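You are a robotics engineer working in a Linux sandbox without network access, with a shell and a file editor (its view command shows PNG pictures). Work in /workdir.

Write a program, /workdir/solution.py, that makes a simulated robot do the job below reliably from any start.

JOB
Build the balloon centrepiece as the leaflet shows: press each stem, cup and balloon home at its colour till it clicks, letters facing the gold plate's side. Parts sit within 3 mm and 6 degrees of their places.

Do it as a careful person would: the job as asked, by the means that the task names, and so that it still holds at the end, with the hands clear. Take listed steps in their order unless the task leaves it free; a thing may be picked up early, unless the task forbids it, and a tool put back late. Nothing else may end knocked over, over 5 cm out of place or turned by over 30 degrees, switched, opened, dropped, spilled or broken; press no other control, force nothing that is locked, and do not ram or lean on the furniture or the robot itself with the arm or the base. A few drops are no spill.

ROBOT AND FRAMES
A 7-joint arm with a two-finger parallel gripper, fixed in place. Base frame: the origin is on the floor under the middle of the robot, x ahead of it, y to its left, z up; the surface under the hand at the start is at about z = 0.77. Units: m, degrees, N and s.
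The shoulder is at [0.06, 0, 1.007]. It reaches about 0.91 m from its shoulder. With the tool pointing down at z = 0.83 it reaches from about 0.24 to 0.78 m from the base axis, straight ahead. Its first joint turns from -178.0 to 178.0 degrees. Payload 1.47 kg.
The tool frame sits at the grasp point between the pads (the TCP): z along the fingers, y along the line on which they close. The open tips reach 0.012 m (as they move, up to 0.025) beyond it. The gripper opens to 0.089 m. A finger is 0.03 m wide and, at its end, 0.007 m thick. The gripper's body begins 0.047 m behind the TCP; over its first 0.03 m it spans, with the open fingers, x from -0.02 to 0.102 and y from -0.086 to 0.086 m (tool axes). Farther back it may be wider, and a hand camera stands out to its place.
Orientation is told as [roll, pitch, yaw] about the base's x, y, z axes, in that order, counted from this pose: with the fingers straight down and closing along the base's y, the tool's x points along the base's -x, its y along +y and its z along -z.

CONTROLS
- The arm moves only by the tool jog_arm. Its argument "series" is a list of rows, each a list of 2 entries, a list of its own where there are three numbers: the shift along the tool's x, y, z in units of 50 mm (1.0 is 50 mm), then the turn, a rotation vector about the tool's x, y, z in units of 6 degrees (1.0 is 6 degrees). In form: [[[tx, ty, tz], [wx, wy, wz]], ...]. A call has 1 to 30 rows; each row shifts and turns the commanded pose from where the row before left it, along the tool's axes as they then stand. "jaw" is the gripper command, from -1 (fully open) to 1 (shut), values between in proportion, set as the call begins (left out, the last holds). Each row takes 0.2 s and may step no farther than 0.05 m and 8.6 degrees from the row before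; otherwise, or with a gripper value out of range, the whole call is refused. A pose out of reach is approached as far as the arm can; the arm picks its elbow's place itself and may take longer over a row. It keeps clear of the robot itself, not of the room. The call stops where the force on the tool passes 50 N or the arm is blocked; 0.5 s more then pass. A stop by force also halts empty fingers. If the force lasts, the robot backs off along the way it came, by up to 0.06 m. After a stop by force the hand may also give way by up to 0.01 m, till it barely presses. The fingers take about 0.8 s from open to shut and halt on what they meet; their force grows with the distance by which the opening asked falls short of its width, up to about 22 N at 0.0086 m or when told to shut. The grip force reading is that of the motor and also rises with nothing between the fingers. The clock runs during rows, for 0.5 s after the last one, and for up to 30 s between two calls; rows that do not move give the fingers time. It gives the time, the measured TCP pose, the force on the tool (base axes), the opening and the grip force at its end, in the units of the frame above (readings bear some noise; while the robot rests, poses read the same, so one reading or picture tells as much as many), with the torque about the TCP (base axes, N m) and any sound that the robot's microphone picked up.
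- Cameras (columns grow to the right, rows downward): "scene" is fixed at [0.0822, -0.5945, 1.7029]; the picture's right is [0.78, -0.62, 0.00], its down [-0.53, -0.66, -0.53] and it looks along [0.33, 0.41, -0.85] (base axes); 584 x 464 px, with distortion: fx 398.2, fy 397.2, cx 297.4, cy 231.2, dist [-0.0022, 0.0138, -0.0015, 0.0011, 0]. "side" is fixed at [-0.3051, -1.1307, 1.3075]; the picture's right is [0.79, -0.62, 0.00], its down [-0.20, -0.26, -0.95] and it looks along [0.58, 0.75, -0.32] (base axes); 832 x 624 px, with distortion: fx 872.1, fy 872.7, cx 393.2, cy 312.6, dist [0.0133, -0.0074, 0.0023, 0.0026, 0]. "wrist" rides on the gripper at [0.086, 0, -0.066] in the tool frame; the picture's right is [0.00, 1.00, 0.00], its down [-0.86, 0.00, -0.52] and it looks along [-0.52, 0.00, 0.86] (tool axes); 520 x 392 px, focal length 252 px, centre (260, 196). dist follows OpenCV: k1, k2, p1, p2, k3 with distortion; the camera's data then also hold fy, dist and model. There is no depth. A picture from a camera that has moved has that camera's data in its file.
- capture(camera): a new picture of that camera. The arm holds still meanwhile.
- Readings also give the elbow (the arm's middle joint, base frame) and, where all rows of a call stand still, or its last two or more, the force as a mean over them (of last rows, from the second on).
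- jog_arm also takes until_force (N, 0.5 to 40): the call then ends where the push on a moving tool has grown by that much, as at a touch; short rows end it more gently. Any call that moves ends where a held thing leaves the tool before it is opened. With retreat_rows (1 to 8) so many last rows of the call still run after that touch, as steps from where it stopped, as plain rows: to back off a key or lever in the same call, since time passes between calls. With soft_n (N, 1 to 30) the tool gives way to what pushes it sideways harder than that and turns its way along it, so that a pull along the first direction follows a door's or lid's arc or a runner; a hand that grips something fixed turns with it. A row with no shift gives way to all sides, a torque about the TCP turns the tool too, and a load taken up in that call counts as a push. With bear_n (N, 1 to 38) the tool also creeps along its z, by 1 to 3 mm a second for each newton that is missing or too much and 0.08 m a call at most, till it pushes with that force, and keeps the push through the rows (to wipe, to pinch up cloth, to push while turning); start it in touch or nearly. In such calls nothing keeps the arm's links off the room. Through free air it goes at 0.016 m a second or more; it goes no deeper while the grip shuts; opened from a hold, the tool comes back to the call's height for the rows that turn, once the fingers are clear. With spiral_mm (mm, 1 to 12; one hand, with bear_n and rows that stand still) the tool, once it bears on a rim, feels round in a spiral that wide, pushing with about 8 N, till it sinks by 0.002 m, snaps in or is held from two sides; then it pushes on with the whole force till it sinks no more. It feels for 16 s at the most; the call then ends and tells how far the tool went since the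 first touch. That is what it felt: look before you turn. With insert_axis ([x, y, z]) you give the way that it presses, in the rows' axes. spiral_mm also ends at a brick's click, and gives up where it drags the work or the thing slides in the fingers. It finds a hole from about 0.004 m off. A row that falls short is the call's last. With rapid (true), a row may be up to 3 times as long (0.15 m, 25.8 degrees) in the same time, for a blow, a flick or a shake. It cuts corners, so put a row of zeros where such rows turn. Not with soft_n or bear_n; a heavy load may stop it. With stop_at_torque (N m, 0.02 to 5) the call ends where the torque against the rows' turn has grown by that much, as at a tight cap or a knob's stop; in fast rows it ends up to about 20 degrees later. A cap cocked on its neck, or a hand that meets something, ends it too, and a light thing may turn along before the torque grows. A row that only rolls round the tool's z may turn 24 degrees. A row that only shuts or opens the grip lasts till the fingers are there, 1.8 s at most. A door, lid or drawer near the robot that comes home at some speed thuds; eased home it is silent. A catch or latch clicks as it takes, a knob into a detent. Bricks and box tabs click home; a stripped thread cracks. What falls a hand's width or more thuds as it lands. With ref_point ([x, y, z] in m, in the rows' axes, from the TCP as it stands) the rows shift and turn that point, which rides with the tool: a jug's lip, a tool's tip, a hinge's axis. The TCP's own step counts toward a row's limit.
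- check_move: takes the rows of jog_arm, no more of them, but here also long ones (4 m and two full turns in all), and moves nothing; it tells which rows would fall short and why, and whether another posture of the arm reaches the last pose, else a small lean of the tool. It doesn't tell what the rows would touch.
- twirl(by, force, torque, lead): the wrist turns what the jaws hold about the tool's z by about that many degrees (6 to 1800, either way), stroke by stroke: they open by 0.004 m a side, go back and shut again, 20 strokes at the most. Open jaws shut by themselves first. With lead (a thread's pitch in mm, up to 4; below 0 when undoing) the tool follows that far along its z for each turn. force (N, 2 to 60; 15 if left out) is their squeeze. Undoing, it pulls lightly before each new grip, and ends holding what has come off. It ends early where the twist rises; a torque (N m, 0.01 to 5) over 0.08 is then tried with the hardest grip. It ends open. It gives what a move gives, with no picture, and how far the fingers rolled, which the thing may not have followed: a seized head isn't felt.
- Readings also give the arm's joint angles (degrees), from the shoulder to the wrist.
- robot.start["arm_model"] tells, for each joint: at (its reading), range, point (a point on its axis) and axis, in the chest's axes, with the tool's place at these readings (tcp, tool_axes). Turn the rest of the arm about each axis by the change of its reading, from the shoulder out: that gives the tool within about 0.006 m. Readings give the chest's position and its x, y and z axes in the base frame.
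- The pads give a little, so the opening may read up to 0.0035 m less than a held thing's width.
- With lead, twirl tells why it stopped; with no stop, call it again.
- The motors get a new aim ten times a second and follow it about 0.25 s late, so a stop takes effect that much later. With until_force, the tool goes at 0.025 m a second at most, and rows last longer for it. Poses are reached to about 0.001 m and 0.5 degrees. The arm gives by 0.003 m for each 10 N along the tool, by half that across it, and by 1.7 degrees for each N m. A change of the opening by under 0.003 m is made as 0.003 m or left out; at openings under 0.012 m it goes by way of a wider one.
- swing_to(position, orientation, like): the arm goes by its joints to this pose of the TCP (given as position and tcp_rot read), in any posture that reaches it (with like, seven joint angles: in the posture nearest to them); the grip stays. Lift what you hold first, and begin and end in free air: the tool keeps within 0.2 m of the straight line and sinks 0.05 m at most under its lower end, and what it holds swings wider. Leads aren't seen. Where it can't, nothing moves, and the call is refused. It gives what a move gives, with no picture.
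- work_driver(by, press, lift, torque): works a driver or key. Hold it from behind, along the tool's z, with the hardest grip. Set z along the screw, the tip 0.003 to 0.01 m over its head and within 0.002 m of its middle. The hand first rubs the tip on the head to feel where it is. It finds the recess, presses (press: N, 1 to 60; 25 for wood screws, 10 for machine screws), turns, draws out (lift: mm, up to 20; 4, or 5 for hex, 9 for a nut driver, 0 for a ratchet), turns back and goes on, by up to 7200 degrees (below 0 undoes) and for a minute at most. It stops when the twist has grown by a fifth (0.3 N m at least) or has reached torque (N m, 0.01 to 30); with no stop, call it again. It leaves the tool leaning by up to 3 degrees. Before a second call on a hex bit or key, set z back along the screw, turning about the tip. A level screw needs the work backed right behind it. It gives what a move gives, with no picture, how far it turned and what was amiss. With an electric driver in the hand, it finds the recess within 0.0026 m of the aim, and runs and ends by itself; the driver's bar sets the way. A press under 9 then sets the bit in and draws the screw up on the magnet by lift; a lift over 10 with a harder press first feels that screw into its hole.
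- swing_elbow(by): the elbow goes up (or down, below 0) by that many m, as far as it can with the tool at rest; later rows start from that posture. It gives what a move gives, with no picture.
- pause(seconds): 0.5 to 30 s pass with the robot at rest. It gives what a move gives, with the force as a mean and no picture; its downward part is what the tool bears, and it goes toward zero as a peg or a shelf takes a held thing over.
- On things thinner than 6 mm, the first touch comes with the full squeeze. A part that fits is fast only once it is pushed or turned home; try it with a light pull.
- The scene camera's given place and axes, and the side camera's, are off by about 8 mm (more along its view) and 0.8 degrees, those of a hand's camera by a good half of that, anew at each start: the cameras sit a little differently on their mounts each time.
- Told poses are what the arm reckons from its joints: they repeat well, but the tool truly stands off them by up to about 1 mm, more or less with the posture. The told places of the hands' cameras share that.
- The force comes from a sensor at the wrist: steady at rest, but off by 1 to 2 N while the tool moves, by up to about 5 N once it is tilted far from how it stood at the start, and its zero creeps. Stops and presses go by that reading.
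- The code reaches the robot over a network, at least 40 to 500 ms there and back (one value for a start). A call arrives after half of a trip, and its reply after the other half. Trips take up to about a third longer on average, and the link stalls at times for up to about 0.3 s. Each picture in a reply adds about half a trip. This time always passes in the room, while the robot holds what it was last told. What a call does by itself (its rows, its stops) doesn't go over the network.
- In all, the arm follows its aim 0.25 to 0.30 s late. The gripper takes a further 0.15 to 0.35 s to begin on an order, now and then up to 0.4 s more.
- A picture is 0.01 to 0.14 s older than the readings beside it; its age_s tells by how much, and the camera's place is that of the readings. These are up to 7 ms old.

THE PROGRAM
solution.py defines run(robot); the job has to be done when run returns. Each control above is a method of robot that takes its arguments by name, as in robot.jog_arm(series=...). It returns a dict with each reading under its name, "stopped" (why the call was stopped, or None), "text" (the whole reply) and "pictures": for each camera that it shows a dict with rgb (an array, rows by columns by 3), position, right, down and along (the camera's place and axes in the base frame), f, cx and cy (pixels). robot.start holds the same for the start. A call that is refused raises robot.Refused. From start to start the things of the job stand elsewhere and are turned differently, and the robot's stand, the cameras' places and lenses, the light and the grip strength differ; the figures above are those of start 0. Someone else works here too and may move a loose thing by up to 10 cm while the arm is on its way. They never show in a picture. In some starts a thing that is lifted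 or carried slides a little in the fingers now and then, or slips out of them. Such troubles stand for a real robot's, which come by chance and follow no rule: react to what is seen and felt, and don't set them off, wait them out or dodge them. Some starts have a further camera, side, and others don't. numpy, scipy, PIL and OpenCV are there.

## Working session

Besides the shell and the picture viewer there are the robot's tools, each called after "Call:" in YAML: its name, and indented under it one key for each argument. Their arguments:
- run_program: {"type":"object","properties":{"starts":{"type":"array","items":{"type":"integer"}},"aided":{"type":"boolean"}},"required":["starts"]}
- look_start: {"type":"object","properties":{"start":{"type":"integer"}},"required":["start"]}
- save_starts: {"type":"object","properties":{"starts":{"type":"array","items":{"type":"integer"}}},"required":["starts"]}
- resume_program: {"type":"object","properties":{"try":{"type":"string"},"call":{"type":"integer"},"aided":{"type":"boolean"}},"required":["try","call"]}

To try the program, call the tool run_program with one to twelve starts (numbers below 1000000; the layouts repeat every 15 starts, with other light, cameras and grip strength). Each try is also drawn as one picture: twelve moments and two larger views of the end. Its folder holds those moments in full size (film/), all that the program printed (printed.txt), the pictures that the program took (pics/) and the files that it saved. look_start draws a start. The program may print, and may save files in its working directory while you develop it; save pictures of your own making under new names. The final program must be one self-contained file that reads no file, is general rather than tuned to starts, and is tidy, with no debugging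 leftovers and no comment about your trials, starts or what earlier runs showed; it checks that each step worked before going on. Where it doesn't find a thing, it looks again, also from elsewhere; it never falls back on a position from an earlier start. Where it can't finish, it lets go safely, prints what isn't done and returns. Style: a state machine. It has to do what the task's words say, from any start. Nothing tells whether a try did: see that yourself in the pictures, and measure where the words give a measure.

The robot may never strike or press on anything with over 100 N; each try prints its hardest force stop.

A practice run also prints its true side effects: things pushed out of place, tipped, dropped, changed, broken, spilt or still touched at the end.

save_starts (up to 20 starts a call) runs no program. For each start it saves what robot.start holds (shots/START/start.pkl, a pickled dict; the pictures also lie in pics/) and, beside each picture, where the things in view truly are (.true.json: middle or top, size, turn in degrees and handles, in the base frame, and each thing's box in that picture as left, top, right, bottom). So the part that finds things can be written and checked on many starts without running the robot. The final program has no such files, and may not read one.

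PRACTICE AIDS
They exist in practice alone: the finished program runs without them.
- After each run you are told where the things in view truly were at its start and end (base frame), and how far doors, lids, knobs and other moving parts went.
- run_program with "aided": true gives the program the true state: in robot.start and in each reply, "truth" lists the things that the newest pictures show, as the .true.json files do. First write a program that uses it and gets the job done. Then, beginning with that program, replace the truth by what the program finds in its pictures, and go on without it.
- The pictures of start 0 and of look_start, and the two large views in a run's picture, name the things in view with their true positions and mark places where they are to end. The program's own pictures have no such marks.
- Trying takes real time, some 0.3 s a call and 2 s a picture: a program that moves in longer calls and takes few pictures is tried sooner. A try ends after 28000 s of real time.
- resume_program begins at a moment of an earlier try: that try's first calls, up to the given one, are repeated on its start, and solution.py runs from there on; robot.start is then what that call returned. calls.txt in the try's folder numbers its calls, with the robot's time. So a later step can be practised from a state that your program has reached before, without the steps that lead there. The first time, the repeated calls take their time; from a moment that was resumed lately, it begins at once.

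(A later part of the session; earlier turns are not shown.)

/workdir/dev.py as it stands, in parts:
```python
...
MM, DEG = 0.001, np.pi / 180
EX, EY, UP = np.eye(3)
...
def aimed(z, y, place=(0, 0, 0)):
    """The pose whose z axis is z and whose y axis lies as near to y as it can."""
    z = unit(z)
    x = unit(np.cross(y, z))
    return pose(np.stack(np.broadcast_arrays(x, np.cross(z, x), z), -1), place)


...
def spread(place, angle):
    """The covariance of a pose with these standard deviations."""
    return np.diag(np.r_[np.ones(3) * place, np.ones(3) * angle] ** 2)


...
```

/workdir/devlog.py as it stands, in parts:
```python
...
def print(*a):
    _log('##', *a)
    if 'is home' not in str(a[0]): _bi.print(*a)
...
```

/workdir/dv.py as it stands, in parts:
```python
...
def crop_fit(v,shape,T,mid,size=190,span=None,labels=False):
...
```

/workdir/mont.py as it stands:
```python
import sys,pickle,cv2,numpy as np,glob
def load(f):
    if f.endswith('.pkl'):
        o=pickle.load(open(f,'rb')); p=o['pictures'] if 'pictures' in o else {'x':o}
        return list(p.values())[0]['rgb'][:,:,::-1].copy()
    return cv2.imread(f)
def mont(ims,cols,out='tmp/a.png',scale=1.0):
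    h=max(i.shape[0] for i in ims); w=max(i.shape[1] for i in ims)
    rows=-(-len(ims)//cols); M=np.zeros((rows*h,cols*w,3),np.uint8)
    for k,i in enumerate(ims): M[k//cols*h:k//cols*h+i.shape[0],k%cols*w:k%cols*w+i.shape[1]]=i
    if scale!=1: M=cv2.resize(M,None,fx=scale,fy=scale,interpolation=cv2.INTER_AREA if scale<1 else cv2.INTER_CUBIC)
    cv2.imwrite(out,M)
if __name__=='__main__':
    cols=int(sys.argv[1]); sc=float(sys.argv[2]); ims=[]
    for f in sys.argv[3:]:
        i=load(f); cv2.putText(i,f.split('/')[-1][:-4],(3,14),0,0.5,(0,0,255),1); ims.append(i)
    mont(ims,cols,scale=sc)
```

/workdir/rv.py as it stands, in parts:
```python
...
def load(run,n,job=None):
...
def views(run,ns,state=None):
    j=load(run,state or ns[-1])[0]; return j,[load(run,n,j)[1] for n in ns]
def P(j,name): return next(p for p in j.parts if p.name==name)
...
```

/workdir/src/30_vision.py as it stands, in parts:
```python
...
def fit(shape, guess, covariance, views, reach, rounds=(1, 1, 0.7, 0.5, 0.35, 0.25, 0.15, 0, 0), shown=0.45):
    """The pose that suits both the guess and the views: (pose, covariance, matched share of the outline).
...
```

Call:
run_program:
  starts: [30000,30001,30002,30003,30004,30005,30006,30007,30008,30009,30013,30014]

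```text
start 30000: the program ran to its end; ended at 1262 s after 698 calls; force stops 0; side effects: none; picture: runs/031_start30000/film.png
truly, at the start (base frame, m): balloon weight middle [0.504, -0.076, 0.787], turned -86.0 degrees; pink balloon stem middle [0.407, 0.281, 0.785], turned 34.0 degrees; orange balloon stem middle [0.457, 0.17, 0.831], turned -90.0 degrees; teal balloon stem middle [0.457, 0.33, 0.853], turned -90.0 degrees; purple balloon stem middle [0.457, 0.25, 0.831], turned -90.0 degrees; blue balloon stem middle [0.513, 0.21, 0.777], turned 161.0 degrees; pink balloon cup middle [0.367, 0.21, 0.796], turned -90.0 degrees; orange balloon cup middle [0.305, 0.357, 0.78], turned 154.0 degrees; teal balloon cup middle [0.374, 0.139, 0.786], turned -104.0 degrees; purple balloon cup middle [0.367, 0.29, 0.796], turned -90.0 degrees; blue balloon cup middle [0.367, 0.25, 0.796], turned -90.0 degrees; pink foil balloon middle [0.548, -0.457, 0.793], turned 130.0 degrees; orange foil balloon middle [0.366, -0.512, 0.79], turned -8.0 degrees; teal foil balloon middle [0.641, -0.452, 0.788], turned 23.0 degrees; purple foil balloon middle [0.341, -0.267, 0.788], turned -147.0 degrees; blue foil balloon middle [0.41, -0.394, 0.832], turned -87.0 degrees
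truly, at the end (base frame, m): balloon weight middle [0.504, -0.076, 0.787], turned -86.0 degrees; pink balloon stem middle [0.493, 0.079, 0.817], turned 94.0 degrees; orange balloon stem middle [0.499, 0.002, 0.839], turned -97.0 degrees; teal balloon stem middle [0.504, -0.076, 0.862], turned -142.0 degrees; purple balloon stem middle [0.509, -0.154, 0.839], turned -126.0 degrees; blue balloon stem middle [0.515, -0.232, 0.817], turned -48.0 degrees; pink balloon cup middle [0.493, 0.079, 0.85], turned -108.0 degrees; orange balloon cup middle [0.499, 0.002, 0.895], turned -18.0 degrees; teal balloon cup middle [0.504, -0.076, 0.94], turned 95.0 degrees; purple balloon cup middle [0.509, -0.154, 0.895], turned -153.0 degrees; blue balloon cup middle [0.515, -0.232, 0.85], turned -165.0 degrees; pink foil balloon middle [0.493, 0.079, 0.902], turned 94.0 degrees; orange foil balloon middle [0.499, 0.002, 0.947], turned 93.0 degrees; teal foil balloon middle [0.504, -0.076, 0.992], turned 93.0 degrees; purple foil balloon middle [0.509, -0.154, 0.947], turned 94.0 degrees; blue foil balloon middle [0.515, -0.232, 0.902], turned -85.0 degrees
The centrepiece is built.

start 30001: the program ran to its end; ended at 1381 s after 702 calls; force stops 0; side effects: none; picture: runs/031_start30001/film.png
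truly, at the start (base frame, m): balloon weight middle [0.454, -0.117, 0.787], turned -81.0 degrees; pink balloon stem middle [0.464, 0.274, 0.808], turned -75.0 degrees; orange balloon stem middle [0.494, 0.158, 0.831], turned -75.0 degrees; teal balloon stem middle [0.454, 0.312, 0.853], turned -75.0 degrees; purple balloon stem middle [0.474, 0.235, 0.831], turned -75.0 degrees; blue balloon stem middle [0.434, 0.161, 0.785], turned 122.0 degrees; pink balloon cup middle [0.397, 0.174, 0.796], turned -75.0 degrees; orange balloon cup middle [0.367, 0.29, 0.796], turned -75.0 degrees; teal balloon cup middle [0.407, 0.135, 0.796], turned -75.0 degrees; purple balloon cup middle [0.377, 0.251, 0.796], turned -75.0 degrees; blue balloon cup middle [0.387, 0.212, 0.796], turned -75.0 degrees; pink foil balloon middle [0.495, -0.383, 0.832], turned -89.0 degrees; orange foil balloon middle [0.39, -0.55, 0.791], turned 9.0 degrees; teal foil balloon middle [0.735, -0.43, 0.788], turned -160.0 degrees; purple foil balloon middle [0.35, -0.349, 0.803], turned -167.0 degrees; blue foil balloon middle [0.406, -0.435, 0.832], turned -89.0 degrees
truly, at the end (base frame, m): balloon weight middle [0.454, -0.117, 0.787], turned -81.0 degrees; pink balloon stem middle [0.431, 0.037, 0.817], turned -125.0 degrees; orange balloon stem middle [0.443, -0.04, 0.839], turned -96.0 degrees; teal balloon stem middle [0.454, -0.117, 0.862], turned -140.0 degrees; purple balloon stem middle [0.466, -0.195, 0.839], turned -125.0 degrees; blue balloon stem middle [0.478, -0.272, 0.817], turned -175.0 degrees; pink balloon cup middle [0.431, 0.037, 0.85], turned -93.0 degrees; orange balloon cup middle [0.443, -0.04, 0.895], turned -118.0 degrees; teal balloon cup middle [0.454, -0.117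, 0.94], turned -104.0 degrees; purple balloon cup middle [0.466, -0.195, 0.895], turned -144.0 degrees; blue balloon cup middle [0.478, -0.272, 0.85], turned -149.0 degrees; pink foil balloon middle [0.431, 0.037, 0.902], turned -81.0 degrees; orange foil balloon middle [0.443, -0.04, 0.947], turned -80.0 degrees; teal foil balloon middle [0.454, -0.117, 0.992], turned -81.0 degrees; purple foil balloon middle [0.466, -0.195, 0.947], turned -82.0 degrees; blue foil balloon middle [0.478, -0.272, 0.902], turned 100.0 degrees
The centrepiece is built.

start 30002: the program ran to its end; ended at 1194 s after 705 calls; force stops 0; side effects: none; picture: runs/031_start30002/film.png
truly, at the start (base frame, m): balloon weight middle [0.658, 0.016, 0.787], turned -76.0 degrees; pink balloon stem middle [0.622, 0.404, 0.785], turned 168.0 degrees; orange balloon stem middle [0.657, 0.27, 0.831], turned -90.0 degrees; teal balloon stem middle [0.657, 0.43, 0.853], turned -90.0 degrees; purple balloon stem middle [0.657, 0.35, 0.831], turned -90.0 degrees; blue balloon stem middle [0.605, 0.275, 0.785], turned -141.0 degrees; pink balloon cup middle [0.532, 0.308, 0.788], turned 157.0 degrees; orange balloon cup middle [0.549, 0.447, 0.786], turned -16.0 degrees; teal balloon cup middle [0.565, 0.216, 0.78], turned -90.0 degrees; purple balloon cup middle [0.522, 0.388, 0.785], turned -152.0 degrees; blue balloon cup middle [0.567, 0.35, 0.796], turned -90.0 degrees; pink foil balloon middle [0.689, -0.243, 0.832], turned -89.0 degrees; orange foil balloon middle [0.506, -0.348, 0.832], turned -89.0 degrees; teal foil balloon middle [0.824, -0.389, 0.788], turned 15.0 degrees; purple foil balloon middle [0.505, -0.248, 0.832], turned -89.0 degrees; blue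 foil balloon middle [0.655, -0.254, 0.821], turned -62.0 degrees
truly, at the end (base frame, m): balloon weight middle [0.658, 0.016, 0.787], turned -76.0 degrees; pink balloon stem middle [0.619, 0.167, 0.817], turned 165.0 degrees; orange balloon stem middle [0.639, 0.092, 0.839], turned -106.0 degrees; teal balloon stem middle [0.658, 0.016, 0.862], turned -171.0 degrees; purple balloon stem middle [0.678, -0.06, 0.839], turned -134.0 degrees; blue balloon stem middle [0.697, -0.135, 0.817], turned -179.0 degrees; pink balloon cup middle [0.619, 0.167, 0.85], turned 158.0 degrees; orange balloon cup middle [0.639, 0.092, 0.895], turned 144.0 degrees; teal balloon cup middle [0.658, 0.016, 0.94], turned -22.0 degrees; purple balloon cup middle [0.678, -0.06, 0.895], turned 155.0 degrees; blue balloon cup middle [0.697, -0.135, 0.85], turned -145.0 degrees; pink foil balloon middle [0.619, 0.167, 0.902], turned -76.0 degrees; orange foil balloon middle [0.639, 0.092, 0.947], turned -75.0 degrees; teal foil balloon middle [0.658, 0.016, 0.992], turned 104.0 degrees; purple foil balloon middle [0.678, -0.06, 0.947], turned 104.0 degrees; blue foil balloon middle [0.697, -0.135, 0.902], turned 104.0 degrees
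The centrepiece is built.

start 30003: the program ran to its end; ended at 1344 s after 761 calls; force stops 0; side effects: none; picture: runs/031_start30003/film.png
truly, at the start (base frame, m): balloon weight middle [0.494, -0.024, 0.787], turned -88.0 degrees; pink balloon stem middle [0.488, 0.382, 0.777], turned 32.0 degrees; orange balloon stem middle [0.491, 0.263, 0.831], turned -67.0 degrees; teal balloon stem middle [0.427, 0.41, 0.853], turned -67.0 degrees; purple balloon stem middle [0.459, 0.336, 0.831], turned -67.0 degrees; blue balloon stem middle [0.449, 0.249, 0.785], turned 147.0 degrees; pink balloon cup middle [0.392, 0.264, 0.796], turned -67.0 degrees; orange balloon cup middle [0.301, 0.387, 0.785], turned 178.0 degrees; teal balloon cup middle [0.408, 0.227, 0.796], turned -67.0 degrees; purple balloon cup middle [0.361, 0.337, 0.796], turned -67.0 degrees; blue balloon cup middle [0.376, 0.301, 0.796], turned -67.0 degrees; pink foil balloon middle [0.485, -0.273, 0.832], turned -88.0 degrees; orange foil balloon middle [0.342, -0.455, 0.788], turned -38.0 degrees; teal foil balloon middle [0.582, -0.362, 0.788], turned 5.0 degrees; purple foil balloon middle [0.354, -0.347, 0.8], turned 41.0 degrees; blue foil balloon middle [0.489, -0.436, 0.793], turned 158.0 degrees
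truly, at the end (base frame, m): balloon weight middle [0.494, -0.024, 0.787], turned -88.0 degrees; pink balloon stem middle [0.488, 0.132, 0.817], turned 167.0 degrees; orange balloon stem middle [0.491, 0.054, 0.839], turned -115.0 degrees; teal balloon stem middle [0.494, -0.024, 0.862], turned -122.0 degrees; purple balloon stem middle [0.496, -0.102, 0.839], turned -121.0 degrees; blue balloon stem middle [0.499, -0.18, 0.817], turned 137.0 degrees; pink balloon cup middle [0.488, 0.132, 0.85], turned -94.0 degrees; orange balloon cup middle [0.491, 0.054, 0.895], turned -35.0 degrees; teal balloon cup middle [0.494, -0.024, 0.94], turned -145.0 degrees; purple balloon cup middle [0.496, -0.102, 0.895], turned -128.0 degrees; blue balloon cup middle [0.499, -0.18, 0.85], turned -118.0 degrees; pink foil balloon middle [0.488, 0.132, 0.902], turned 92.0 degrees; orange foil balloon middle [0.491, 0.054, 0.947], turned 92.0 degrees; teal foil balloon middle [0.494, -0.024, 0.992], turned -90.0 degrees; purple foil balloon middle [0.496, -0.102, 0.947], turned 92.0 degrees; blue foil balloon middle [0.499, -0.18, 0.902], turned -88.0 degrees
The centrepiece is built.

start 30004: the program ran to its end; ended at 1526 s after 713 calls; force stops 0; side effects: none; picture: runs/031_start30004/film.png
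truly, at the start (base frame, m): balloon weight middle [0.606, -0.106, 0.787], turned -93.0 degrees; pink balloon stem middle [0.643, 0.273, 0.777], turned 0.0 degrees; orange balloon stem middle [0.603, 0.131, 0.831], turned -86.0 degrees; teal balloon stem middle [0.592, 0.29, 0.853], turned -86.0 degrees; purple balloon stem middle [0.597, 0.211, 0.831], turned -86.0 degrees; blue balloon stem middle [0.569, 0.17, 0.785], turned 13.0 degrees; pink balloon cup middle [0.51, 0.165, 0.796], turned -86.0 degrees; orange balloon cup middle [0.478, 0.304, 0.787], turned 167.0 degrees; teal balloon cup middle [0.513, 0.125, 0.796], turned -86.0 degrees; purple balloon cup middle [0.505, 0.244, 0.796], turned -86.0 degrees; blue balloon cup middle [0.508, 0.205, 0.796], turned -86.0 degrees; pink foil balloon middle [0.647, -0.39, 0.832], turned -90.0 degrees; orange foil balloon middle [0.511, -0.551, 0.792], turned -20.0 degrees; teal foil balloon middle [0.601, -0.55, 0.793], turned -1.0 degrees; purple foil balloon middle [0.526, -0.436, 0.828], turned -105.0 degrees; blue foil balloon middle [0.562, -0.441, 0.832], turned -96.0 degrees
truly, at the end (base frame, m): balloon weight middle [0.606, -0.106, 0.787], turned -93.0 degrees; pink balloon stem middle [0.614, 0.05, 0.817], turned -46.0 degrees; orange balloon stem middle [0.61, -0.028, 0.839], turned -98.0 degrees; teal balloon stem middle [0.606, -0.106, 0.862], turned -126.0 degrees; purple balloon stem middle [0.602, -0.184, 0.839], turned -123.0 degrees; blue balloon stem middle [0.598, -0.262, 0.817], turned -127.0 degrees; pink balloon cup middle [0.614, 0.05, 0.85], turned -113.0 degrees; orange balloon cup middle [0.61, -0.028, 0.895], turned 110.0 degrees; teal balloon cup middle [0.606, -0.106, 0.94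], turned -106.0 degrees; purple balloon cup middle [0.602, -0.184, 0.895], turned -130.0 degrees; blue balloon cup middle [0.598, -0.262, 0.85], turned -138.0 degrees; pink foil balloon middle [0.614, 0.05, 0.902], turned -92.0 degrees; orange foil balloon middle [0.61, -0.028, 0.947], turned 86.0 degrees; teal foil balloon middle [0.606, -0.106, 0.992], turned 86.0 degrees; purple foil balloon middle [0.602, -0.184, 0.947], turned 89.0 degrees; blue foil balloon middle [0.598, -0.262, 0.902], turned -93.0 degrees
The centrepiece is built.

start 30005: the program ran to its end; ended at 1089 s after 637 calls; force stops 0; side effects: none; picture: runs/031_start30005/film.png
truly, at the start (base frame, m): balloon weight middle [0.656, 0.09, 0.787], turned -86.0 degrees; pink balloon stem middle [0.552, 0.452, 0.785], turned -2.0 degrees; orange balloon stem middle [0.618, 0.36, 0.831], turned -74.0 degrees; teal balloon stem middle [0.574, 0.514, 0.853], turned -74.0 degrees; purple balloon stem middle [0.596, 0.437, 0.831], turned -74.0 degrees; blue balloon stem middle [0.556, 0.403, 0.785], turned -58.0 degrees; pink balloon cup middle [0.52, 0.374, 0.796], turned -74.0 degrees; orange balloon cup middle [0.487, 0.489, 0.796], turned -74.0 degrees; teal balloon cup middle [0.545, 0.288, 0.78], turned -80.0 degrees; purple balloon cup middle [0.498, 0.451, 0.796], turned -74.0 degrees; blue balloon cup middle [0.509, 0.412, 0.796], turned -74.0 degrees; pink foil balloon middle [0.724, -0.316, 0.788], turned -24.0 degrees; orange foil balloon middle [0.464, -0.357, 0.791], turned 58.0 degrees; teal foil balloon middle [0.591, -0.352, 0.792], turned 4.0 degrees; purple foil balloon middle [0.511, -0.16, 0.805], turned -134.0 degrees; blue foil balloon middle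 [0.557, -0.24, 0.832], turned -90.0 degrees
truly, at the end (base frame, m): balloon weight middle [0.656, 0.09, 0.787], turned -86.0 degrees; pink balloon stem middle [0.644, 0.246, 0.817], turned -168.0 degrees; orange balloon stem middle [0.65, 0.168, 0.839], turned -88.0 degrees; teal balloon stem middle [0.656, 0.09, 0.862], turned -146.0 degrees; purple balloon stem middle [0.662, 0.012, 0.839], turned -120.0 degrees; blue balloon stem middle [0.668, -0.065, 0.817], turned -178.0 degrees; pink balloon cup middle [0.644, 0.246, 0.85], turned -89.0 degrees; orange balloon cup middle [0.65, 0.168, 0.895], turned -118.0 degrees; teal balloon cup middle [0.656, 0.09, 0.94], turned 13.0 degrees; purple balloon cup middle [0.662, 0.012, 0.895], turned -121.0 degrees; blue balloon cup middle [0.668, -0.065, 0.85], turned -127.0 degrees; pink foil balloon middle [0.644, 0.246, 0.902], turned -84.0 degrees; orange foil balloon middle [0.65, 0.168, 0.947], turned 95.0 degrees; teal foil balloon middle [0.656, 0.09, 0.992], turned 94.0 degrees; purple foil balloon middle [0.662, 0.012, 0.947], turned -86.0 degrees; blue foil balloon middle [0.668, -0.065, 0.902], turned -85.0 degrees
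The centrepiece is built.

start 30006: the program ran to its end; ended at 1407 s after 646 calls; force stops 0; side effects: none; picture: runs/031_start30006/film.png
truly, at the start (base frame, m): balloon weight middle [0.638, -0.09, 0.787], turned -82.0 degrees; pink balloon stem middle [0.607, 0.29, 0.808], turned -90.0 degrees; orange balloon stem middle [0.607, 0.17, 0.831], turned -90.0 degrees; teal balloon stem middle [0.607, 0.33, 0.853], turned -90.0 degrees; purple balloon stem middle [0.607, 0.25, 0.831], turned -90.0 degrees; blue balloon stem middle [0.607, 0.21, 0.808], turned -90.0 degrees; pink balloon cup middle [0.568, 0.201, 0.788], turned 4.0 degrees; orange balloon cup middle [0.569, 0.38, 0.78], turned 90.0 degrees; teal balloon cup middle [0.489, 0.094, 0.78], turned 73.0 degrees; purple balloon cup middle [0.517, 0.29, 0.796], turned -90.0 degrees; blue balloon cup middle [0.517, 0.25, 0.796], turned -90.0 degrees; pink foil balloon middle [0.647, -0.34, 0.832], turned -90.0 degrees; orange foil balloon middle [0.494, -0.503, 0.791], turned -5.0 degrees; teal foil balloon middle [0.663, -0.515, 0.788], turned -137.0 degrees; purple foil balloon middle [0.467, -0.34, 0.832], turned -90.0 degrees; blue foil balloon middle [0.622, -0.408, 0.811], turned 103.0 degrees
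truly, at the end (base frame, m): balloon weight middle [0.638, -0.09, 0.787], turned -82.0 degrees; pink balloon stem middle [0.615, 0.065, 0.817], turned -106.0 degrees; orange balloon stem middle [0.626, -0.013, 0.839], turned -115.0 degrees; teal balloon stem middle [0.638, -0.09, 0.862], turned -136.0 degrees; purple balloon stem middle [0.649, -0.167, 0.839], turned -128.0 degrees; blue balloon stem middle [0.66, -0.244, 0.817], turned -131.0 degrees; pink balloon cup middle [0.615, 0.065, 0.85], turned 105.0 degrees; orange balloon cup middle [0.626, -0.013, 0.895], turned -16.0 degrees; teal balloon cup middle [0.638, -0.09, 0.94], turned 80.0 degrees; purple balloon cup middle [0.649, -0.167, 0.895], turned -144.0 degrees; blue balloon cup middle [0.66, -0.244, 0.85], turned -74.0 degrees; pink foil balloon middle [0.615, 0.065, 0.902], turned -82.0 degrees; orange foil balloon middle [0.626, -0.013, 0.947], turned 99.0 degrees; teal foil balloon middle [0.638, -0.09, 0.992], turned -84.0 degrees; purple foil balloon middle [0.649, -0.167, 0.947], turned 96.0 degrees; blue foil balloon middle [0.66, -0.244, 0.902], turned -82.0 degrees
pick: the pink balloon is not between the pads as it should be
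The centrepiece is built.

start 30007: the program ran to its end; ended at 1046 s after 570 calls; force stops 0; side effects: none; picture: runs/031_start30007/film.png
truly, at the start (base frame, m): balloon weight middle [0.595, -0.021, 0.787], turned -83.0 degrees; pink balloon stem middle [0.629, 0.374, 0.777], turned 165.0 degrees; orange balloon stem middle [0.587, 0.255, 0.831], turned -76.0 degrees; teal balloon stem middle [0.548, 0.411, 0.853], turned -76.0 degrees; purple balloon stem middle [0.568, 0.333, 0.831], turned -76.0 degrees; blue balloon stem middle [0.531, 0.278, 0.785], turned -2.0 degrees; pink balloon cup middle [0.49, 0.273, 0.796], turned -76.0 degrees; orange balloon cup middle [0.435, 0.394, 0.789], turned 6.0 degrees; teal balloon cup middle [0.518, 0.194, 0.78], turned -63.0 degrees; purple balloon cup middle [0.471, 0.35, 0.796], turned -76.0 degrees; blue balloon cup middle [0.48, 0.311, 0.796], turned -76.0 degrees; pink foil balloon middle [0.684, -0.313, 0.788], turned 29.0 degrees; orange foil balloon middle [0.424, -0.411, 0.832], turned -85.0 degrees; teal foil balloon middle [0.603, -0.396, 0.832], turned -85.0 degrees; purple foil balloon middle [0.416, -0.311, 0.832], turned -85.0 degrees; blue foil balloon middle [0.509, -0.353, 0.832], turned -85.0 degrees
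truly, at the end (base frame, m): balloon weight middle [0.595, -0.021, 0.787], turned -83.0 degrees; pink balloon stem middle [0.576, 0.134, 0.817], turned -100.0 degrees; orange balloon stem middle [0.585, 0.056, 0.839], turned -100.0 degrees; teal balloon stem middle [0.595, -0.021, 0.862], turned -119.0 degrees; purple balloon stem middle [0.605, -0.098, 0.839], turned -124.0 degrees; blue balloon stem middle [0.614, -0.176, 0.817], turned -177.0 degrees; pink balloon cup middle [0.576, 0.134, 0.85], turned -96.0 degrees; orange balloon cup middle [0.585, 0.056, 0.895], turned 164.0 degrees; teal balloon cup middle [0.595, -0.021, 0.94], turned 179.0 degrees; purple balloon cup middle [0.605, -0.098, 0.895], turned -135.0 degrees; blue balloon cup middle [0.614, -0.176, 0.85], turned -157.0 degrees; pink foil balloon middle [0.576, 0.134, 0.902], turned 97.0 degrees; orange foil balloon middle [0.585, 0.056, 0.947], turned -83.0 degrees; teal foil balloon middle [0.595, -0.021, 0.992], turned -82.0 degrees; purple foil balloon middle [0.605, -0.098, 0.947], turned -83.0 degrees; blue foil balloon middle [0.614, -0.176, 0.902], turned 96.0 degrees
The centrepiece is built.

start 30008: the program ran to its end; ended at 1292 s after 751 calls; force stops 0; side effects: none; picture: runs/031_start30008/film.png
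truly, at the start (base frame, m): balloon weight middle [0.432, -0.019, 0.787], turned -94.0 degrees; pink balloon stem middle [0.416, 0.349, 0.785], turned 144.0 degrees; orange balloon stem middle [0.45, 0.228, 0.831], turned -89.0 degrees; teal balloon stem middle [0.448, 0.388, 0.853], turned -89.0 degrees; purple balloon stem middle [0.449, 0.308, 0.831], turned -89.0 degrees; blue balloon stem middle [0.412, 0.285, 0.785], turned 179.0 degrees; pink balloon cup middle [0.359, 0.267, 0.796], turned -89.0 degrees; orange balloon cup middle [0.366, 0.419, 0.784], turned 92.0 degrees; teal balloon cup middle [0.343, 0.192, 0.786], turned -56.0 degrees; purple balloon cup middle [0.358, 0.347, 0.796], turned -89.0 degrees; blue balloon cup middle [0.359, 0.307, 0.796], turned -89.0 degrees; pink foil balloon middle [0.73, -0.323, 0.788], turned -52.0 degrees; orange foil balloon middle [0.278, -0.436, 0.79], turned -115.0 degrees; teal foil balloon middle [0.751, -0.445, 0.788], turned -19.0 degrees; purple foil balloon middle [0.283, -0.166, 0.788], turned 167.0 degrees; blue foil balloon middle [0.46, -0.305, 0.807], turned 4.0 degrees
truly, at the end (base frame, m): balloon weight middle [0.432, -0.019, 0.787], turned -94.0 degrees; pink balloon stem middle [0.442, 0.137, 0.817], turned 69.0 degrees; orange balloon stem middle [0.437, 0.059, 0.839], turned -107.0 degrees; teal balloon stem middle [0.432, -0.019, 0.862], turned -142.0 degrees; purple balloon stem middle [0.426, -0.097, 0.839], turned -147.0 degrees; blue balloon stem middle [0.421, -0.174, 0.817], turned -92.0 degrees; pink balloon cup middle [0.442, 0.137, 0.85], turned -117.0 degrees; orange balloon cup middle [0.437, 0.059, 0.895], turned 66.0 degrees; teal balloon cup middle [0.432, -0.019,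 0.94], turned 45.0 degrees; purple balloon cup middle [0.426, -0.097, 0.895], turned -161.0 degrees; blue balloon cup middle [0.421, -0.174, 0.85], turned -32.0 degrees; pink foil balloon middle [0.442, 0.137, 0.902], turned -94.0 degrees; orange foil balloon middle [0.437, 0.059, 0.947], turned -94.0 degrees; teal foil balloon middle [0.432, -0.019, 0.992], turned -94.0 degrees; purple foil balloon middle [0.426, -0.097, 0.947], turned -94.0 degrees; blue foil balloon middle [0.421, -0.174, 0.902], turned 86.0 degrees
The centrepiece is built.

start 30009: the program ran to its end; ended at 1310 s after 690 calls; force stops 0; side effects: none; picture: runs/031_start30009/film.png
truly, at the start (base frame, m): balloon weight middle [0.6, -0.021, 0.787], turned -93.0 degrees; pink balloon stem middle [0.613, 0.345, 0.808], turned -85.0 degrees; orange balloon stem middle [0.625, 0.226, 0.831], turned -85.0 degrees; teal balloon stem middle [0.61, 0.385, 0.853], turned -85.0 degrees; purple balloon stem middle [0.617, 0.305, 0.831], turned -85.0 degrees; blue balloon stem middle [0.588, 0.23, 0.785], turned 4.0 degrees; pink balloon cup middle [0.531, 0.257, 0.796], turned -85.0 degrees; orange balloon cup middle [0.52, 0.377, 0.796], turned -85.0 degrees; teal balloon cup middle [0.535, 0.217, 0.796], turned -85.0 degrees; purple balloon cup middle [0.524, 0.337, 0.796], turned -85.0 degrees; blue balloon cup middle [0.528, 0.297, 0.796], turned -85.0 degrees; pink foil balloon middle [0.761, -0.366, 0.788], turned 169.0 degrees; orange foil balloon middle [0.434, -0.418, 0.79], turned -106.0 degrees; teal foil balloon middle [0.661, -0.388, 0.832], turned -92.0 degrees; purple foil balloon middle [0.527, -0.327, 0.799], turned 138.0 degrees; blue foil balloon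 middle [0.573, -0.335, 0.832], turned -92.0 degrees
truly, at the end (base frame, m): balloon weight middle [0.6, -0.021, 0.787], turned -93.0 degrees; pink balloon stem middle [0.608, 0.135, 0.817], turned -108.0 degrees; orange balloon stem middle [0.604, 0.057, 0.839], turned -100.0 degrees; teal balloon stem middle [0.6, -0.021, 0.862], turned -120.0 degrees; purple balloon stem middle [0.595, -0.099, 0.839], turned -128.0 degrees; blue balloon stem middle [0.591, -0.177, 0.817], turned -156.0 degrees; pink balloon cup middle [0.608, 0.135, 0.85], turned -108.0 degrees; orange balloon cup middle [0.604, 0.057, 0.895], turned -116.0 degrees; teal balloon cup middle [0.6, -0.021, 0.94], turned -115.0 degrees; purple balloon cup middle [0.595, -0.099, 0.895], turned -132.0 degrees; blue balloon cup middle [0.591, -0.177, 0.85], turned -142.0 degrees; pink foil balloon middle [0.608, 0.135, 0.902], turned -95.0 degrees; orange foil balloon middle [0.604, 0.057, 0.947], turned 87.0 degrees; teal foil balloon middle [0.6, -0.021, 0.992], turned -93.0 degrees; purple foil balloon middle [0.595, -0.099, 0.947], turned 86.0 degrees; blue foil balloon middle [0.591, -0.177, 0.902], turned 87.0 degrees
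The centrepiece is built.

start 30013: the program ran to its end; ended at 1198 s after 683 calls; force stops 0; side effects: none; picture: runs/031_start30013/film.png
truly, at the start (base frame, m): balloon weight middle [0.688, -0.016, 0.787], turned -87.0 degrees; pink balloon stem middle [0.563, 0.342, 0.785], turned -65.0 degrees; orange balloon stem middle [0.632, 0.23, 0.831], turned -82.0 degrees; teal balloon stem middle [0.611, 0.388, 0.853], turned -82.0 degrees; purple balloon stem middle [0.621, 0.309, 0.831], turned -82.0 degrees; blue balloon stem middle [0.568, 0.209, 0.785], turned -60.0 degrees; pink balloon cup middle [0.538, 0.257, 0.796], turned -82.0 degrees; orange balloon cup middle [0.522, 0.376, 0.796], turned -82.0 degrees; teal balloon cup middle [0.524, 0.182, 0.784], turned -104.0 degrees; purple balloon cup middle [0.527, 0.337, 0.796], turned -82.0 degrees; blue balloon cup middle [0.532, 0.297, 0.796], turned -82.0 degrees; pink foil balloon middle [0.68, -0.292, 0.832], turned -86.0 degrees; orange foil balloon middle [0.507, -0.404, 0.832], turned -86.0 degrees; teal foil balloon middle [0.687, -0.391, 0.832], turned -86.0 degrees; purple foil balloon middle [0.538, -0.172, 0.788], turned -97.0 degrees; blue foil balloon middle [0.594, -0.348, 0.832], turned -86.0 degrees
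truly, at the end (base frame, m): balloon weight middle [0.688, -0.016, 0.787], turned -87.0 degrees; pink balloon stem middle [0.681, 0.14, 0.817], turned 166.0 degrees; orange balloon stem middle [0.685, 0.062, 0.839], turned -109.0 degrees; teal balloon stem middle [0.688, -0.016, 0.862], turned -116.0 degrees; purple balloon stem middle [0.692, -0.094, 0.839], turned -118.0 degrees; blue balloon stem middle [0.695, -0.172, 0.817], turned -179.0 degrees; pink balloon cup middle [0.681, 0.14, 0.85], turned -103.0 degrees; orange balloon cup middle [0.685, 0.062, 0.895], turned -122.0 degrees; teal balloon cup middle [0.688, -0.016, 0.94], turned 145.0 degrees; purple balloon cup middle [0.692, -0.094, 0.895], turned -126.0 degrees; blue balloon cup middle [0.695, -0.172, 0.85], turned -83.0 degrees; pink foil balloon middle [0.681, 0.14, 0.902], turned 93.0 degrees; orange foil balloon middle [0.685, 0.062, 0.947], turned -87.0 degrees; teal foil balloon middle [0.688, -0.016, 0.992], turned -89.0 degrees; purple foil balloon middle [0.692, -0.094, 0.947], turned 91.0 degrees; blue foil balloon middle [0.695, -0.172, 0.902], turned -88.0 degrees
pick: the orange balloon is not between the pads as it should be
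The centrepiece is built.

start 30014: the program ran to its end; ended at 1042 s after 525 calls; force stops 0; side effects: none; picture: runs/031_start30014/film.png
truly, at the start (base frame, m): balloon weight middle [0.56, 0.022, 0.787], turned -99.0 degrees; pink balloon stem middle [0.525, 0.373, 0.808], turned -99.0 degrees; orange balloon stem middle [0.507, 0.254, 0.831], turned -99.0 degrees; teal balloon stem middle [0.531, 0.412, 0.853], turned -99.0 degrees; purple balloon stem middle [0.519, 0.333, 0.831], turned -99.0 degrees; blue balloon stem middle [0.513, 0.294, 0.808], turned -99.0 degrees; pink balloon cup middle [0.424, 0.308, 0.796], turned -99.0 degrees; orange balloon cup middle [0.427, 0.46, 0.784], turned 11.0 degrees; teal balloon cup middle [0.418, 0.268, 0.796], turned -99.0 degrees; purple balloon cup middle [0.471, 0.423, 0.788], turned 88.0 degrees; blue balloon cup middle [0.43, 0.347, 0.796], turned -99.0 degrees; pink foil balloon middle [0.601, -0.23, 0.832], turned -85.0 degrees; orange foil balloon middle [0.484, -0.401, 0.793], turned -20.0 degrees; teal foil balloon middle [0.61, -0.33, 0.832], turned -85.0 degrees; purple foil balloon middle [0.457, -0.242, 0.808], turned -157.0 degrees; blue foil balloon middle [0.519, -0.292, 0.832], turned -88.0 degrees
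truly, at the end (base frame, m): balloon weight middle [0.56, 0.022, 0.787], turned -99.0 degrees; pink balloon stem middle [0.584, 0.176, 0.817], turned -118.0 degrees; orange balloon stem middle [0.572, 0.099, 0.839], turned -122.0 degrees; teal balloon stem middle [0.56, 0.022, 0.862], turned -141.0 degrees; purple balloon stem middle [0.548, -0.055, 0.839], turned -136.0 degrees; blue balloon stem middle [0.536, -0.132, 0.817], turned -146.0 degrees; pink balloon cup middle [0.584, 0.176, 0.85], turned -90.0 degrees; orange balloon cup middle [0.572, 0.099, 0.895], turned 73.0 degrees; teal balloon cup middle [0.56, 0.022, 0.94], turned -140.0 degrees; purple balloon cup middle [0.548, -0.055, 0.895], turned -105.0 degrees; blue balloon cup middle [0.536, -0.132, 0.85], turned -157.0 degrees; pink foil balloon middle [0.584, 0.176, 0.902], turned -99.0 degrees; orange foil balloon middle [0.572, 0.099, 0.947], turned 82.0 degrees; teal foil balloon middle [0.56, 0.022, 0.992], turned -98.0 degrees; purple foil balloon middle [0.548, -0.055, 0.947], turned -99.0 degrees; blue foil balloon middle [0.536, -0.132, 0.902], turned 82.0 degrees
The centrepiece is built.
```

```bash
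cd /workdir
cp dev.py tmp/dev_031.py; for r in runs/031_*; do echo $r FIND $(grep -c '^FIND' $r/log.txt) PARK $(grep -c '^PARK' $r/log.txt) SLIP $(grep -c 'SLIP' $r/log.txt) REC $(grep -c '^RECOVER' $r/log.txt) dabs $(grep -c ' dab ' $r/log.txt) heard $(grep heard $r/log.txt | sed 's/[0-9.]*//g' | sort | uniq -c | tr -s ' ' | tr '\n' ';' | cut -c1-200); done; for s in 30006 30013; do grep -B14 -A14 'not between' runs/031_start$s/log.txt | cut -c1-150; echo; done
```

```text
runs/031_start30000 FIND 0 PARK 3 SLIP 0 REC 0 dabs 24 heard 15 heard snap;
runs/031_start30001 FIND 1 PARK 3 SLIP 0 REC 0 dabs 18 heard 15 heard snap;
runs/031_start30002 FIND 0 PARK 3 SLIP 0 REC 0 dabs 19 heard 15 heard snap;
runs/031_start30003 FIND 1 PARK 4 SLIP 0 REC 0 dabs 20 heard 15 heard snap;
runs/031_start30004 FIND 1 PARK 3 SLIP 0 REC 0 dabs 25 heard 15 heard snap;
runs/031_start30005 FIND 0 PARK 2 SLIP 0 REC 0 dabs 15 heard 15 heard snap;
runs/031_start30006 FIND 0 PARK 1 SLIP 0 REC 1 dabs 26 heard 15 heard snap;
runs/031_start30007 FIND 0 PARK 0 SLIP 0 REC 0 dabs 26 heard 15 heard snap;
runs/031_start30008 FIND 0 PARK 4 SLIP 0 REC 0 dabs 37 heard 15 heard snap;
runs/031_start30009 FIND 1 PARK 3 SLIP 0 REC 0 dabs 20 heard 15 heard snap;
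runs/031_start30013 FIND 0 PARK 1 SLIP 0 REC 1 dabs 23 heard 15 heard snap;
runs/031_start30014 FIND 0 PARK 0 SLIP 0 REC 0 dabs 54 heard 15 heard snap;
  move pink balloon direct=True c0.9 w84 phi41 psi30 pick29 cam+ parttilt19
PICK pink balloon t831 cpu38
   jaws 88.9 -> 88.7 F[ 0.3 -0.1  0.1]
   v040 c378
  recheck pink balloon True 0.65 
CHOOSE  t840 cpu39
  move pink balloon direct=True c0.7 w36 phi15 psi0 pick14 cam+ parttilt4
PICK pink balloon t840 cpu39
   jaws 48.0 -> 47.9 F[ 0.2  0.4 -0.4]
   v041 c383
  recheck pink balloon True 0.80 
   glide c384 miss[ 0.1  0.2 -0.4] F[ 0.2 -0.1  0. ] w47.9 5  
   glide c385 miss[-0.2  0.  -0.3] F[0.  0.  0.1] w47.9 4  
   jaws 0.0 -> 40.5 F[ 0.1 -0.3  0. ]
## pick: the pink balloon is not between the pads as it should be
RECOVER pink balloon t858 cpu40
   jaws 50.5 -> 50.7 F[ 0.2 -0.1 -0.1]
   glide c388 miss[ 0.1 -0.   0. ] F[ 0.1 -0.1 -0.5] w50.7   
   jaws 88.9 -> 88.7 F[ 0.1 -0.2 -0.3]
   v042 c392
   v043 c401
   v044 c410
   v045 c412
  recheck pink balloon True 0.83 
CHOOSE  t894 cpu40
  move pink balloon direct=True c0.8 w36 phi15 psi0 pick15 cam+ parttilt0
PICK pink balloon t894 cpu43
   jaws 48.0 -> 47.9 F[ 0.1  0.1 -0.9]
   swing off 4 [-24.9  34.1  -4.   79.1  -3.1  58.4  39.4] [ 1.3  0.1 -1.5  0.1  0.8 -0.2 -0.2] [ 1.4  1.8 -0.9]

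   jaws 48.0 -> 47.6 F[ 0.3 -1.1 -0.9]
   v052 c468
  recheck orange balloon False 0.44 
   jaws 88.9 -> 88.9 F[-0.2 -1.1 -0.8]
   v053 c474
   v054 c484
   v055 c493
   v056 c495
  recheck orange balloon False 0.42 
   jaws 48.0 -> 48.0 F[-0.6 -1.  -0.8]
   glide c499 miss[-0.5 -0.1  0.5] F[ 0.4 -0.8 -0.8] w48.0 5  
   glide c500 miss[ 0.6 -0.3 -0.5] F[-0.3 -1.  -0.8] w48.0 5  
   glide c501 miss[-0.5 -0.3 -0.3] F[-0.2 -1.1 -1.1] w48.0 4  
   jaws 0.0 -> 41.7 F[-0.1 -0.8 -1. ]
## pick: the orange balloon is not between the pads as it should be
RECOVER orange balloon t897 cpu52
   jaws 51.7 -> 51.1 F[-0.2 -0.8 -1. ]
   glide c504 miss[0.4 0.3 0.2] F[-0.2 -0.8 -0.9] w51.1   
   jaws 88.9 -> 88.9 F[-0.2 -0.8 -1. ]
   v057 c510
   v058 c520
   v059 c529
   v060 c531
  recheck orange balloon True 0.79 
CHOOSE  t929 cpu53
  move purple balloon direct=True c1.2 w84 phi90 psi15 pick1 cam+ parttilt91
PICK purple balloon t929 cpu55
   jaws 88.9 -> 88.9 F[ 0.5 -0.7 -1.2]
   v061 c541
```

View /workdir/runs/031_start30006/film.png

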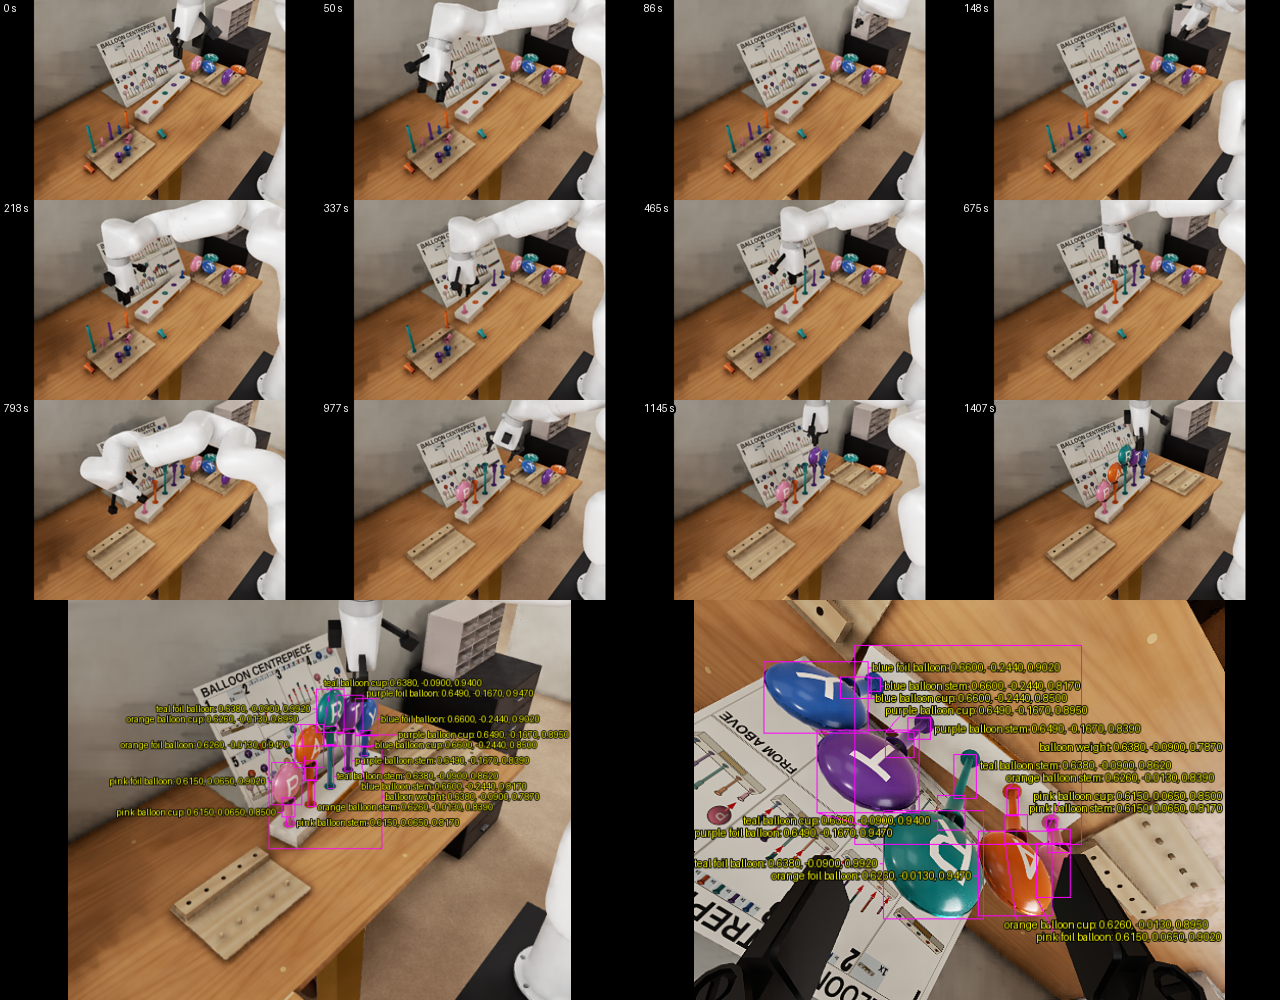

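```bash
cd /workdir && grep -n 'orange balloon\|^PICK\|^PARK\|^SEAT' runs/031_start30013/log.txt | tail -32 | head -16 | cut -c1-130; cat > tmp/t67.py <<'E'
from rv import *
ims=[]
for run,ns,name in (('031_start30013',(15,52,53,54,55,56,57,58),'orange balloon'),('031_start30006',(15,16,40,41,42,43,44,45),'pink balloon')):
    for n in ns:
        j,v=load(run,n); T=P(j if n>18 else load(run,18)[0],name).pose
        if n<18: j,(v,)=views(run,[n],18)
        ims.append(crop_fit(v,P(j,name).shape,T,T[:3,3],195,0.085))
mont(ims,8)
E
python3 tmp/t67.py
```

```text
370:PICK pink balloon t720 cpu44
380:SEAT pink balloon t739 cpu44
403:PICK blue balloon t780 cpu47
412:SEAT blue balloon t800 cpu47
436:  move orange balloon direct=True c0.1 w36 phi30 psi0 pick30 cam- parttilt0
437:PICK orange balloon t840 cpu49
440:  recheck orange balloon True 0.81 
442:  move orange balloon direct=True c0.1 w36 phi30 psi0 pick31 cam- parttilt4
443:PICK orange balloon t847 cpu50
446:  recheck orange balloon True 0.90 
448:  move orange balloon direct=True c0.1 w36 phi30 psi0 pick33 cam- parttilt9
449:PICK orange balloon t851 cpu52
452:  recheck orange balloon False 0.44 
458:  recheck orange balloon False 0.42 
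464:## pick: the orange balloon is not between the pads as it should be
465:RECOVER orange balloon t897 cpu52
```

View /workdir/tmp/a.png

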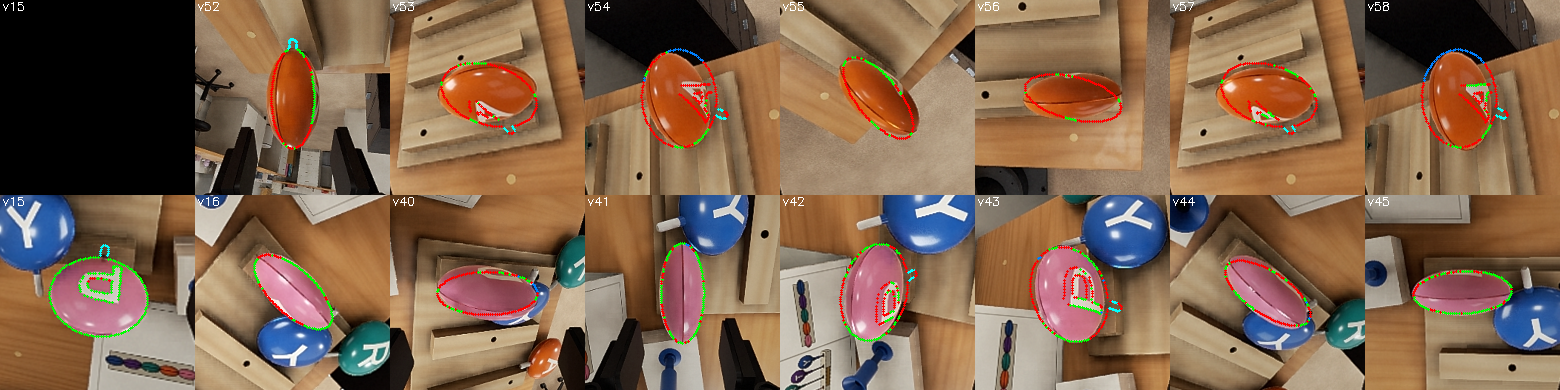

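```bash
cd /workdir && cat > tmp/t68.py <<'E'
from rv import *
ims=[]
for run,ns,name in (('031_start30013',(50,51),'orange balloon'),('031_start30006',(40,41),'pink balloon')):
    for n in ns:
        j,v=load(run,n); p=P(j,name); T=p.pose; C=p.covariance+spread(1.5*MM,3*DEG)
        print(n,T[:3,3]*1e3,T[:3,2],T[:3,1],np.sqrt(np.diag(p.covariance))*[1e3,1e3,1e3,57,57,57])
        rounds, free = (1, 1, 0.6, 0.3, 0, 0), np.diag([1, 1, 1, 0, 0, 1])
        a=fit(p.shape,T,C,[v],4*MM,rounds); b=fit(p.shape,aimed(UP,T[:3,1],T[:3,3]),free@C@free+spread(0,.5*DEG),[v],4*MM,rounds)
        for r in (a,b): print('   ',round(r[2],2),r[0][:3,3]*1e3,r[0][:3,2],r[0][:3,1])
        if n in(50,40): ims+=[crop_fit(v,p.shape,X,T[:3,3],260,0.06) for X in (T,a[0],b[0])]
mont(ims,6)
E
python3 tmp/t68.py; grep 'found.*balloon' runs/031_start30006/log.txt | head -5
```

```text
50 [ 506.5  -404.78  843.15] [0. 0. 1.] [ 1.    0.07 -0.  ] [0.27 0.47 0.44 0.32 0.36 0.36]
    0.95 [ 506.52 -405.02  842.69] [0.07 0.   1.  ] [ 0.99 -0.07 -0.07]
    0.81 [ 507.57 -404.35  842.86] [0. 0. 1.] [ 1.    0.08 -0.  ]
51 [ 506.52 -405.02  843.17] [0.07 0.   1.  ] [ 0.99 -0.07 -0.07] [0.7  0.29 0.39 0.35 2.88 0.65]
    0.9 [ 504.46 -404.55  842.89] [0.15 0.   0.99] [ 0.96 -0.23 -0.15]
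    0.89 [ 507.07 -405.46  842.44] [-0. -0.  1.] [1.   0.09 0.  ]
40 [ 644.64 -342.11  844.59] [ 0.33 -0.01  0.94] [ 0.94  0.01 -0.33] [0.23 0.3  0.72 0.58 3.73 0.19]
    0.65 [ 646.27 -342.68  843.45] [ 0.05 -0.03  1.  ] [ 1.    0.01 -0.05]
    0.83 [ 647.03 -341.86  844.41] [-0. -0.  1.] [ 1.   -0.02  0.  ]
41 [ 646.27 -342.68  844.41] [ 0.05 -0.03  1.  ] [ 1.    0.01 -0.05] [0.44 0.34 0.62 0.44 2.98 0.36]
    0.8 [ 645.82 -342.47  844.81] [ 0.17 -0.03  0.99] [ 0.99  0.05 -0.16]
    0.83 [ 647.02 -342.47  844.76] [-0. -0.  1.] [ 1. -0.  0.]
  found pink balloon 0.88 [ 647.2 -342.5  844.4] 
  found orange balloon 0.89 [ 493.2 -517.5  789.9] 
  found teal balloon 0.89 [ 671.3 -526.5  789.2] 
  found purple balloon 0.87 [ 467.  -341.9  844.4] 
  found blue balloon 0.86 [ 612.6 -413.3  806.3] 
```

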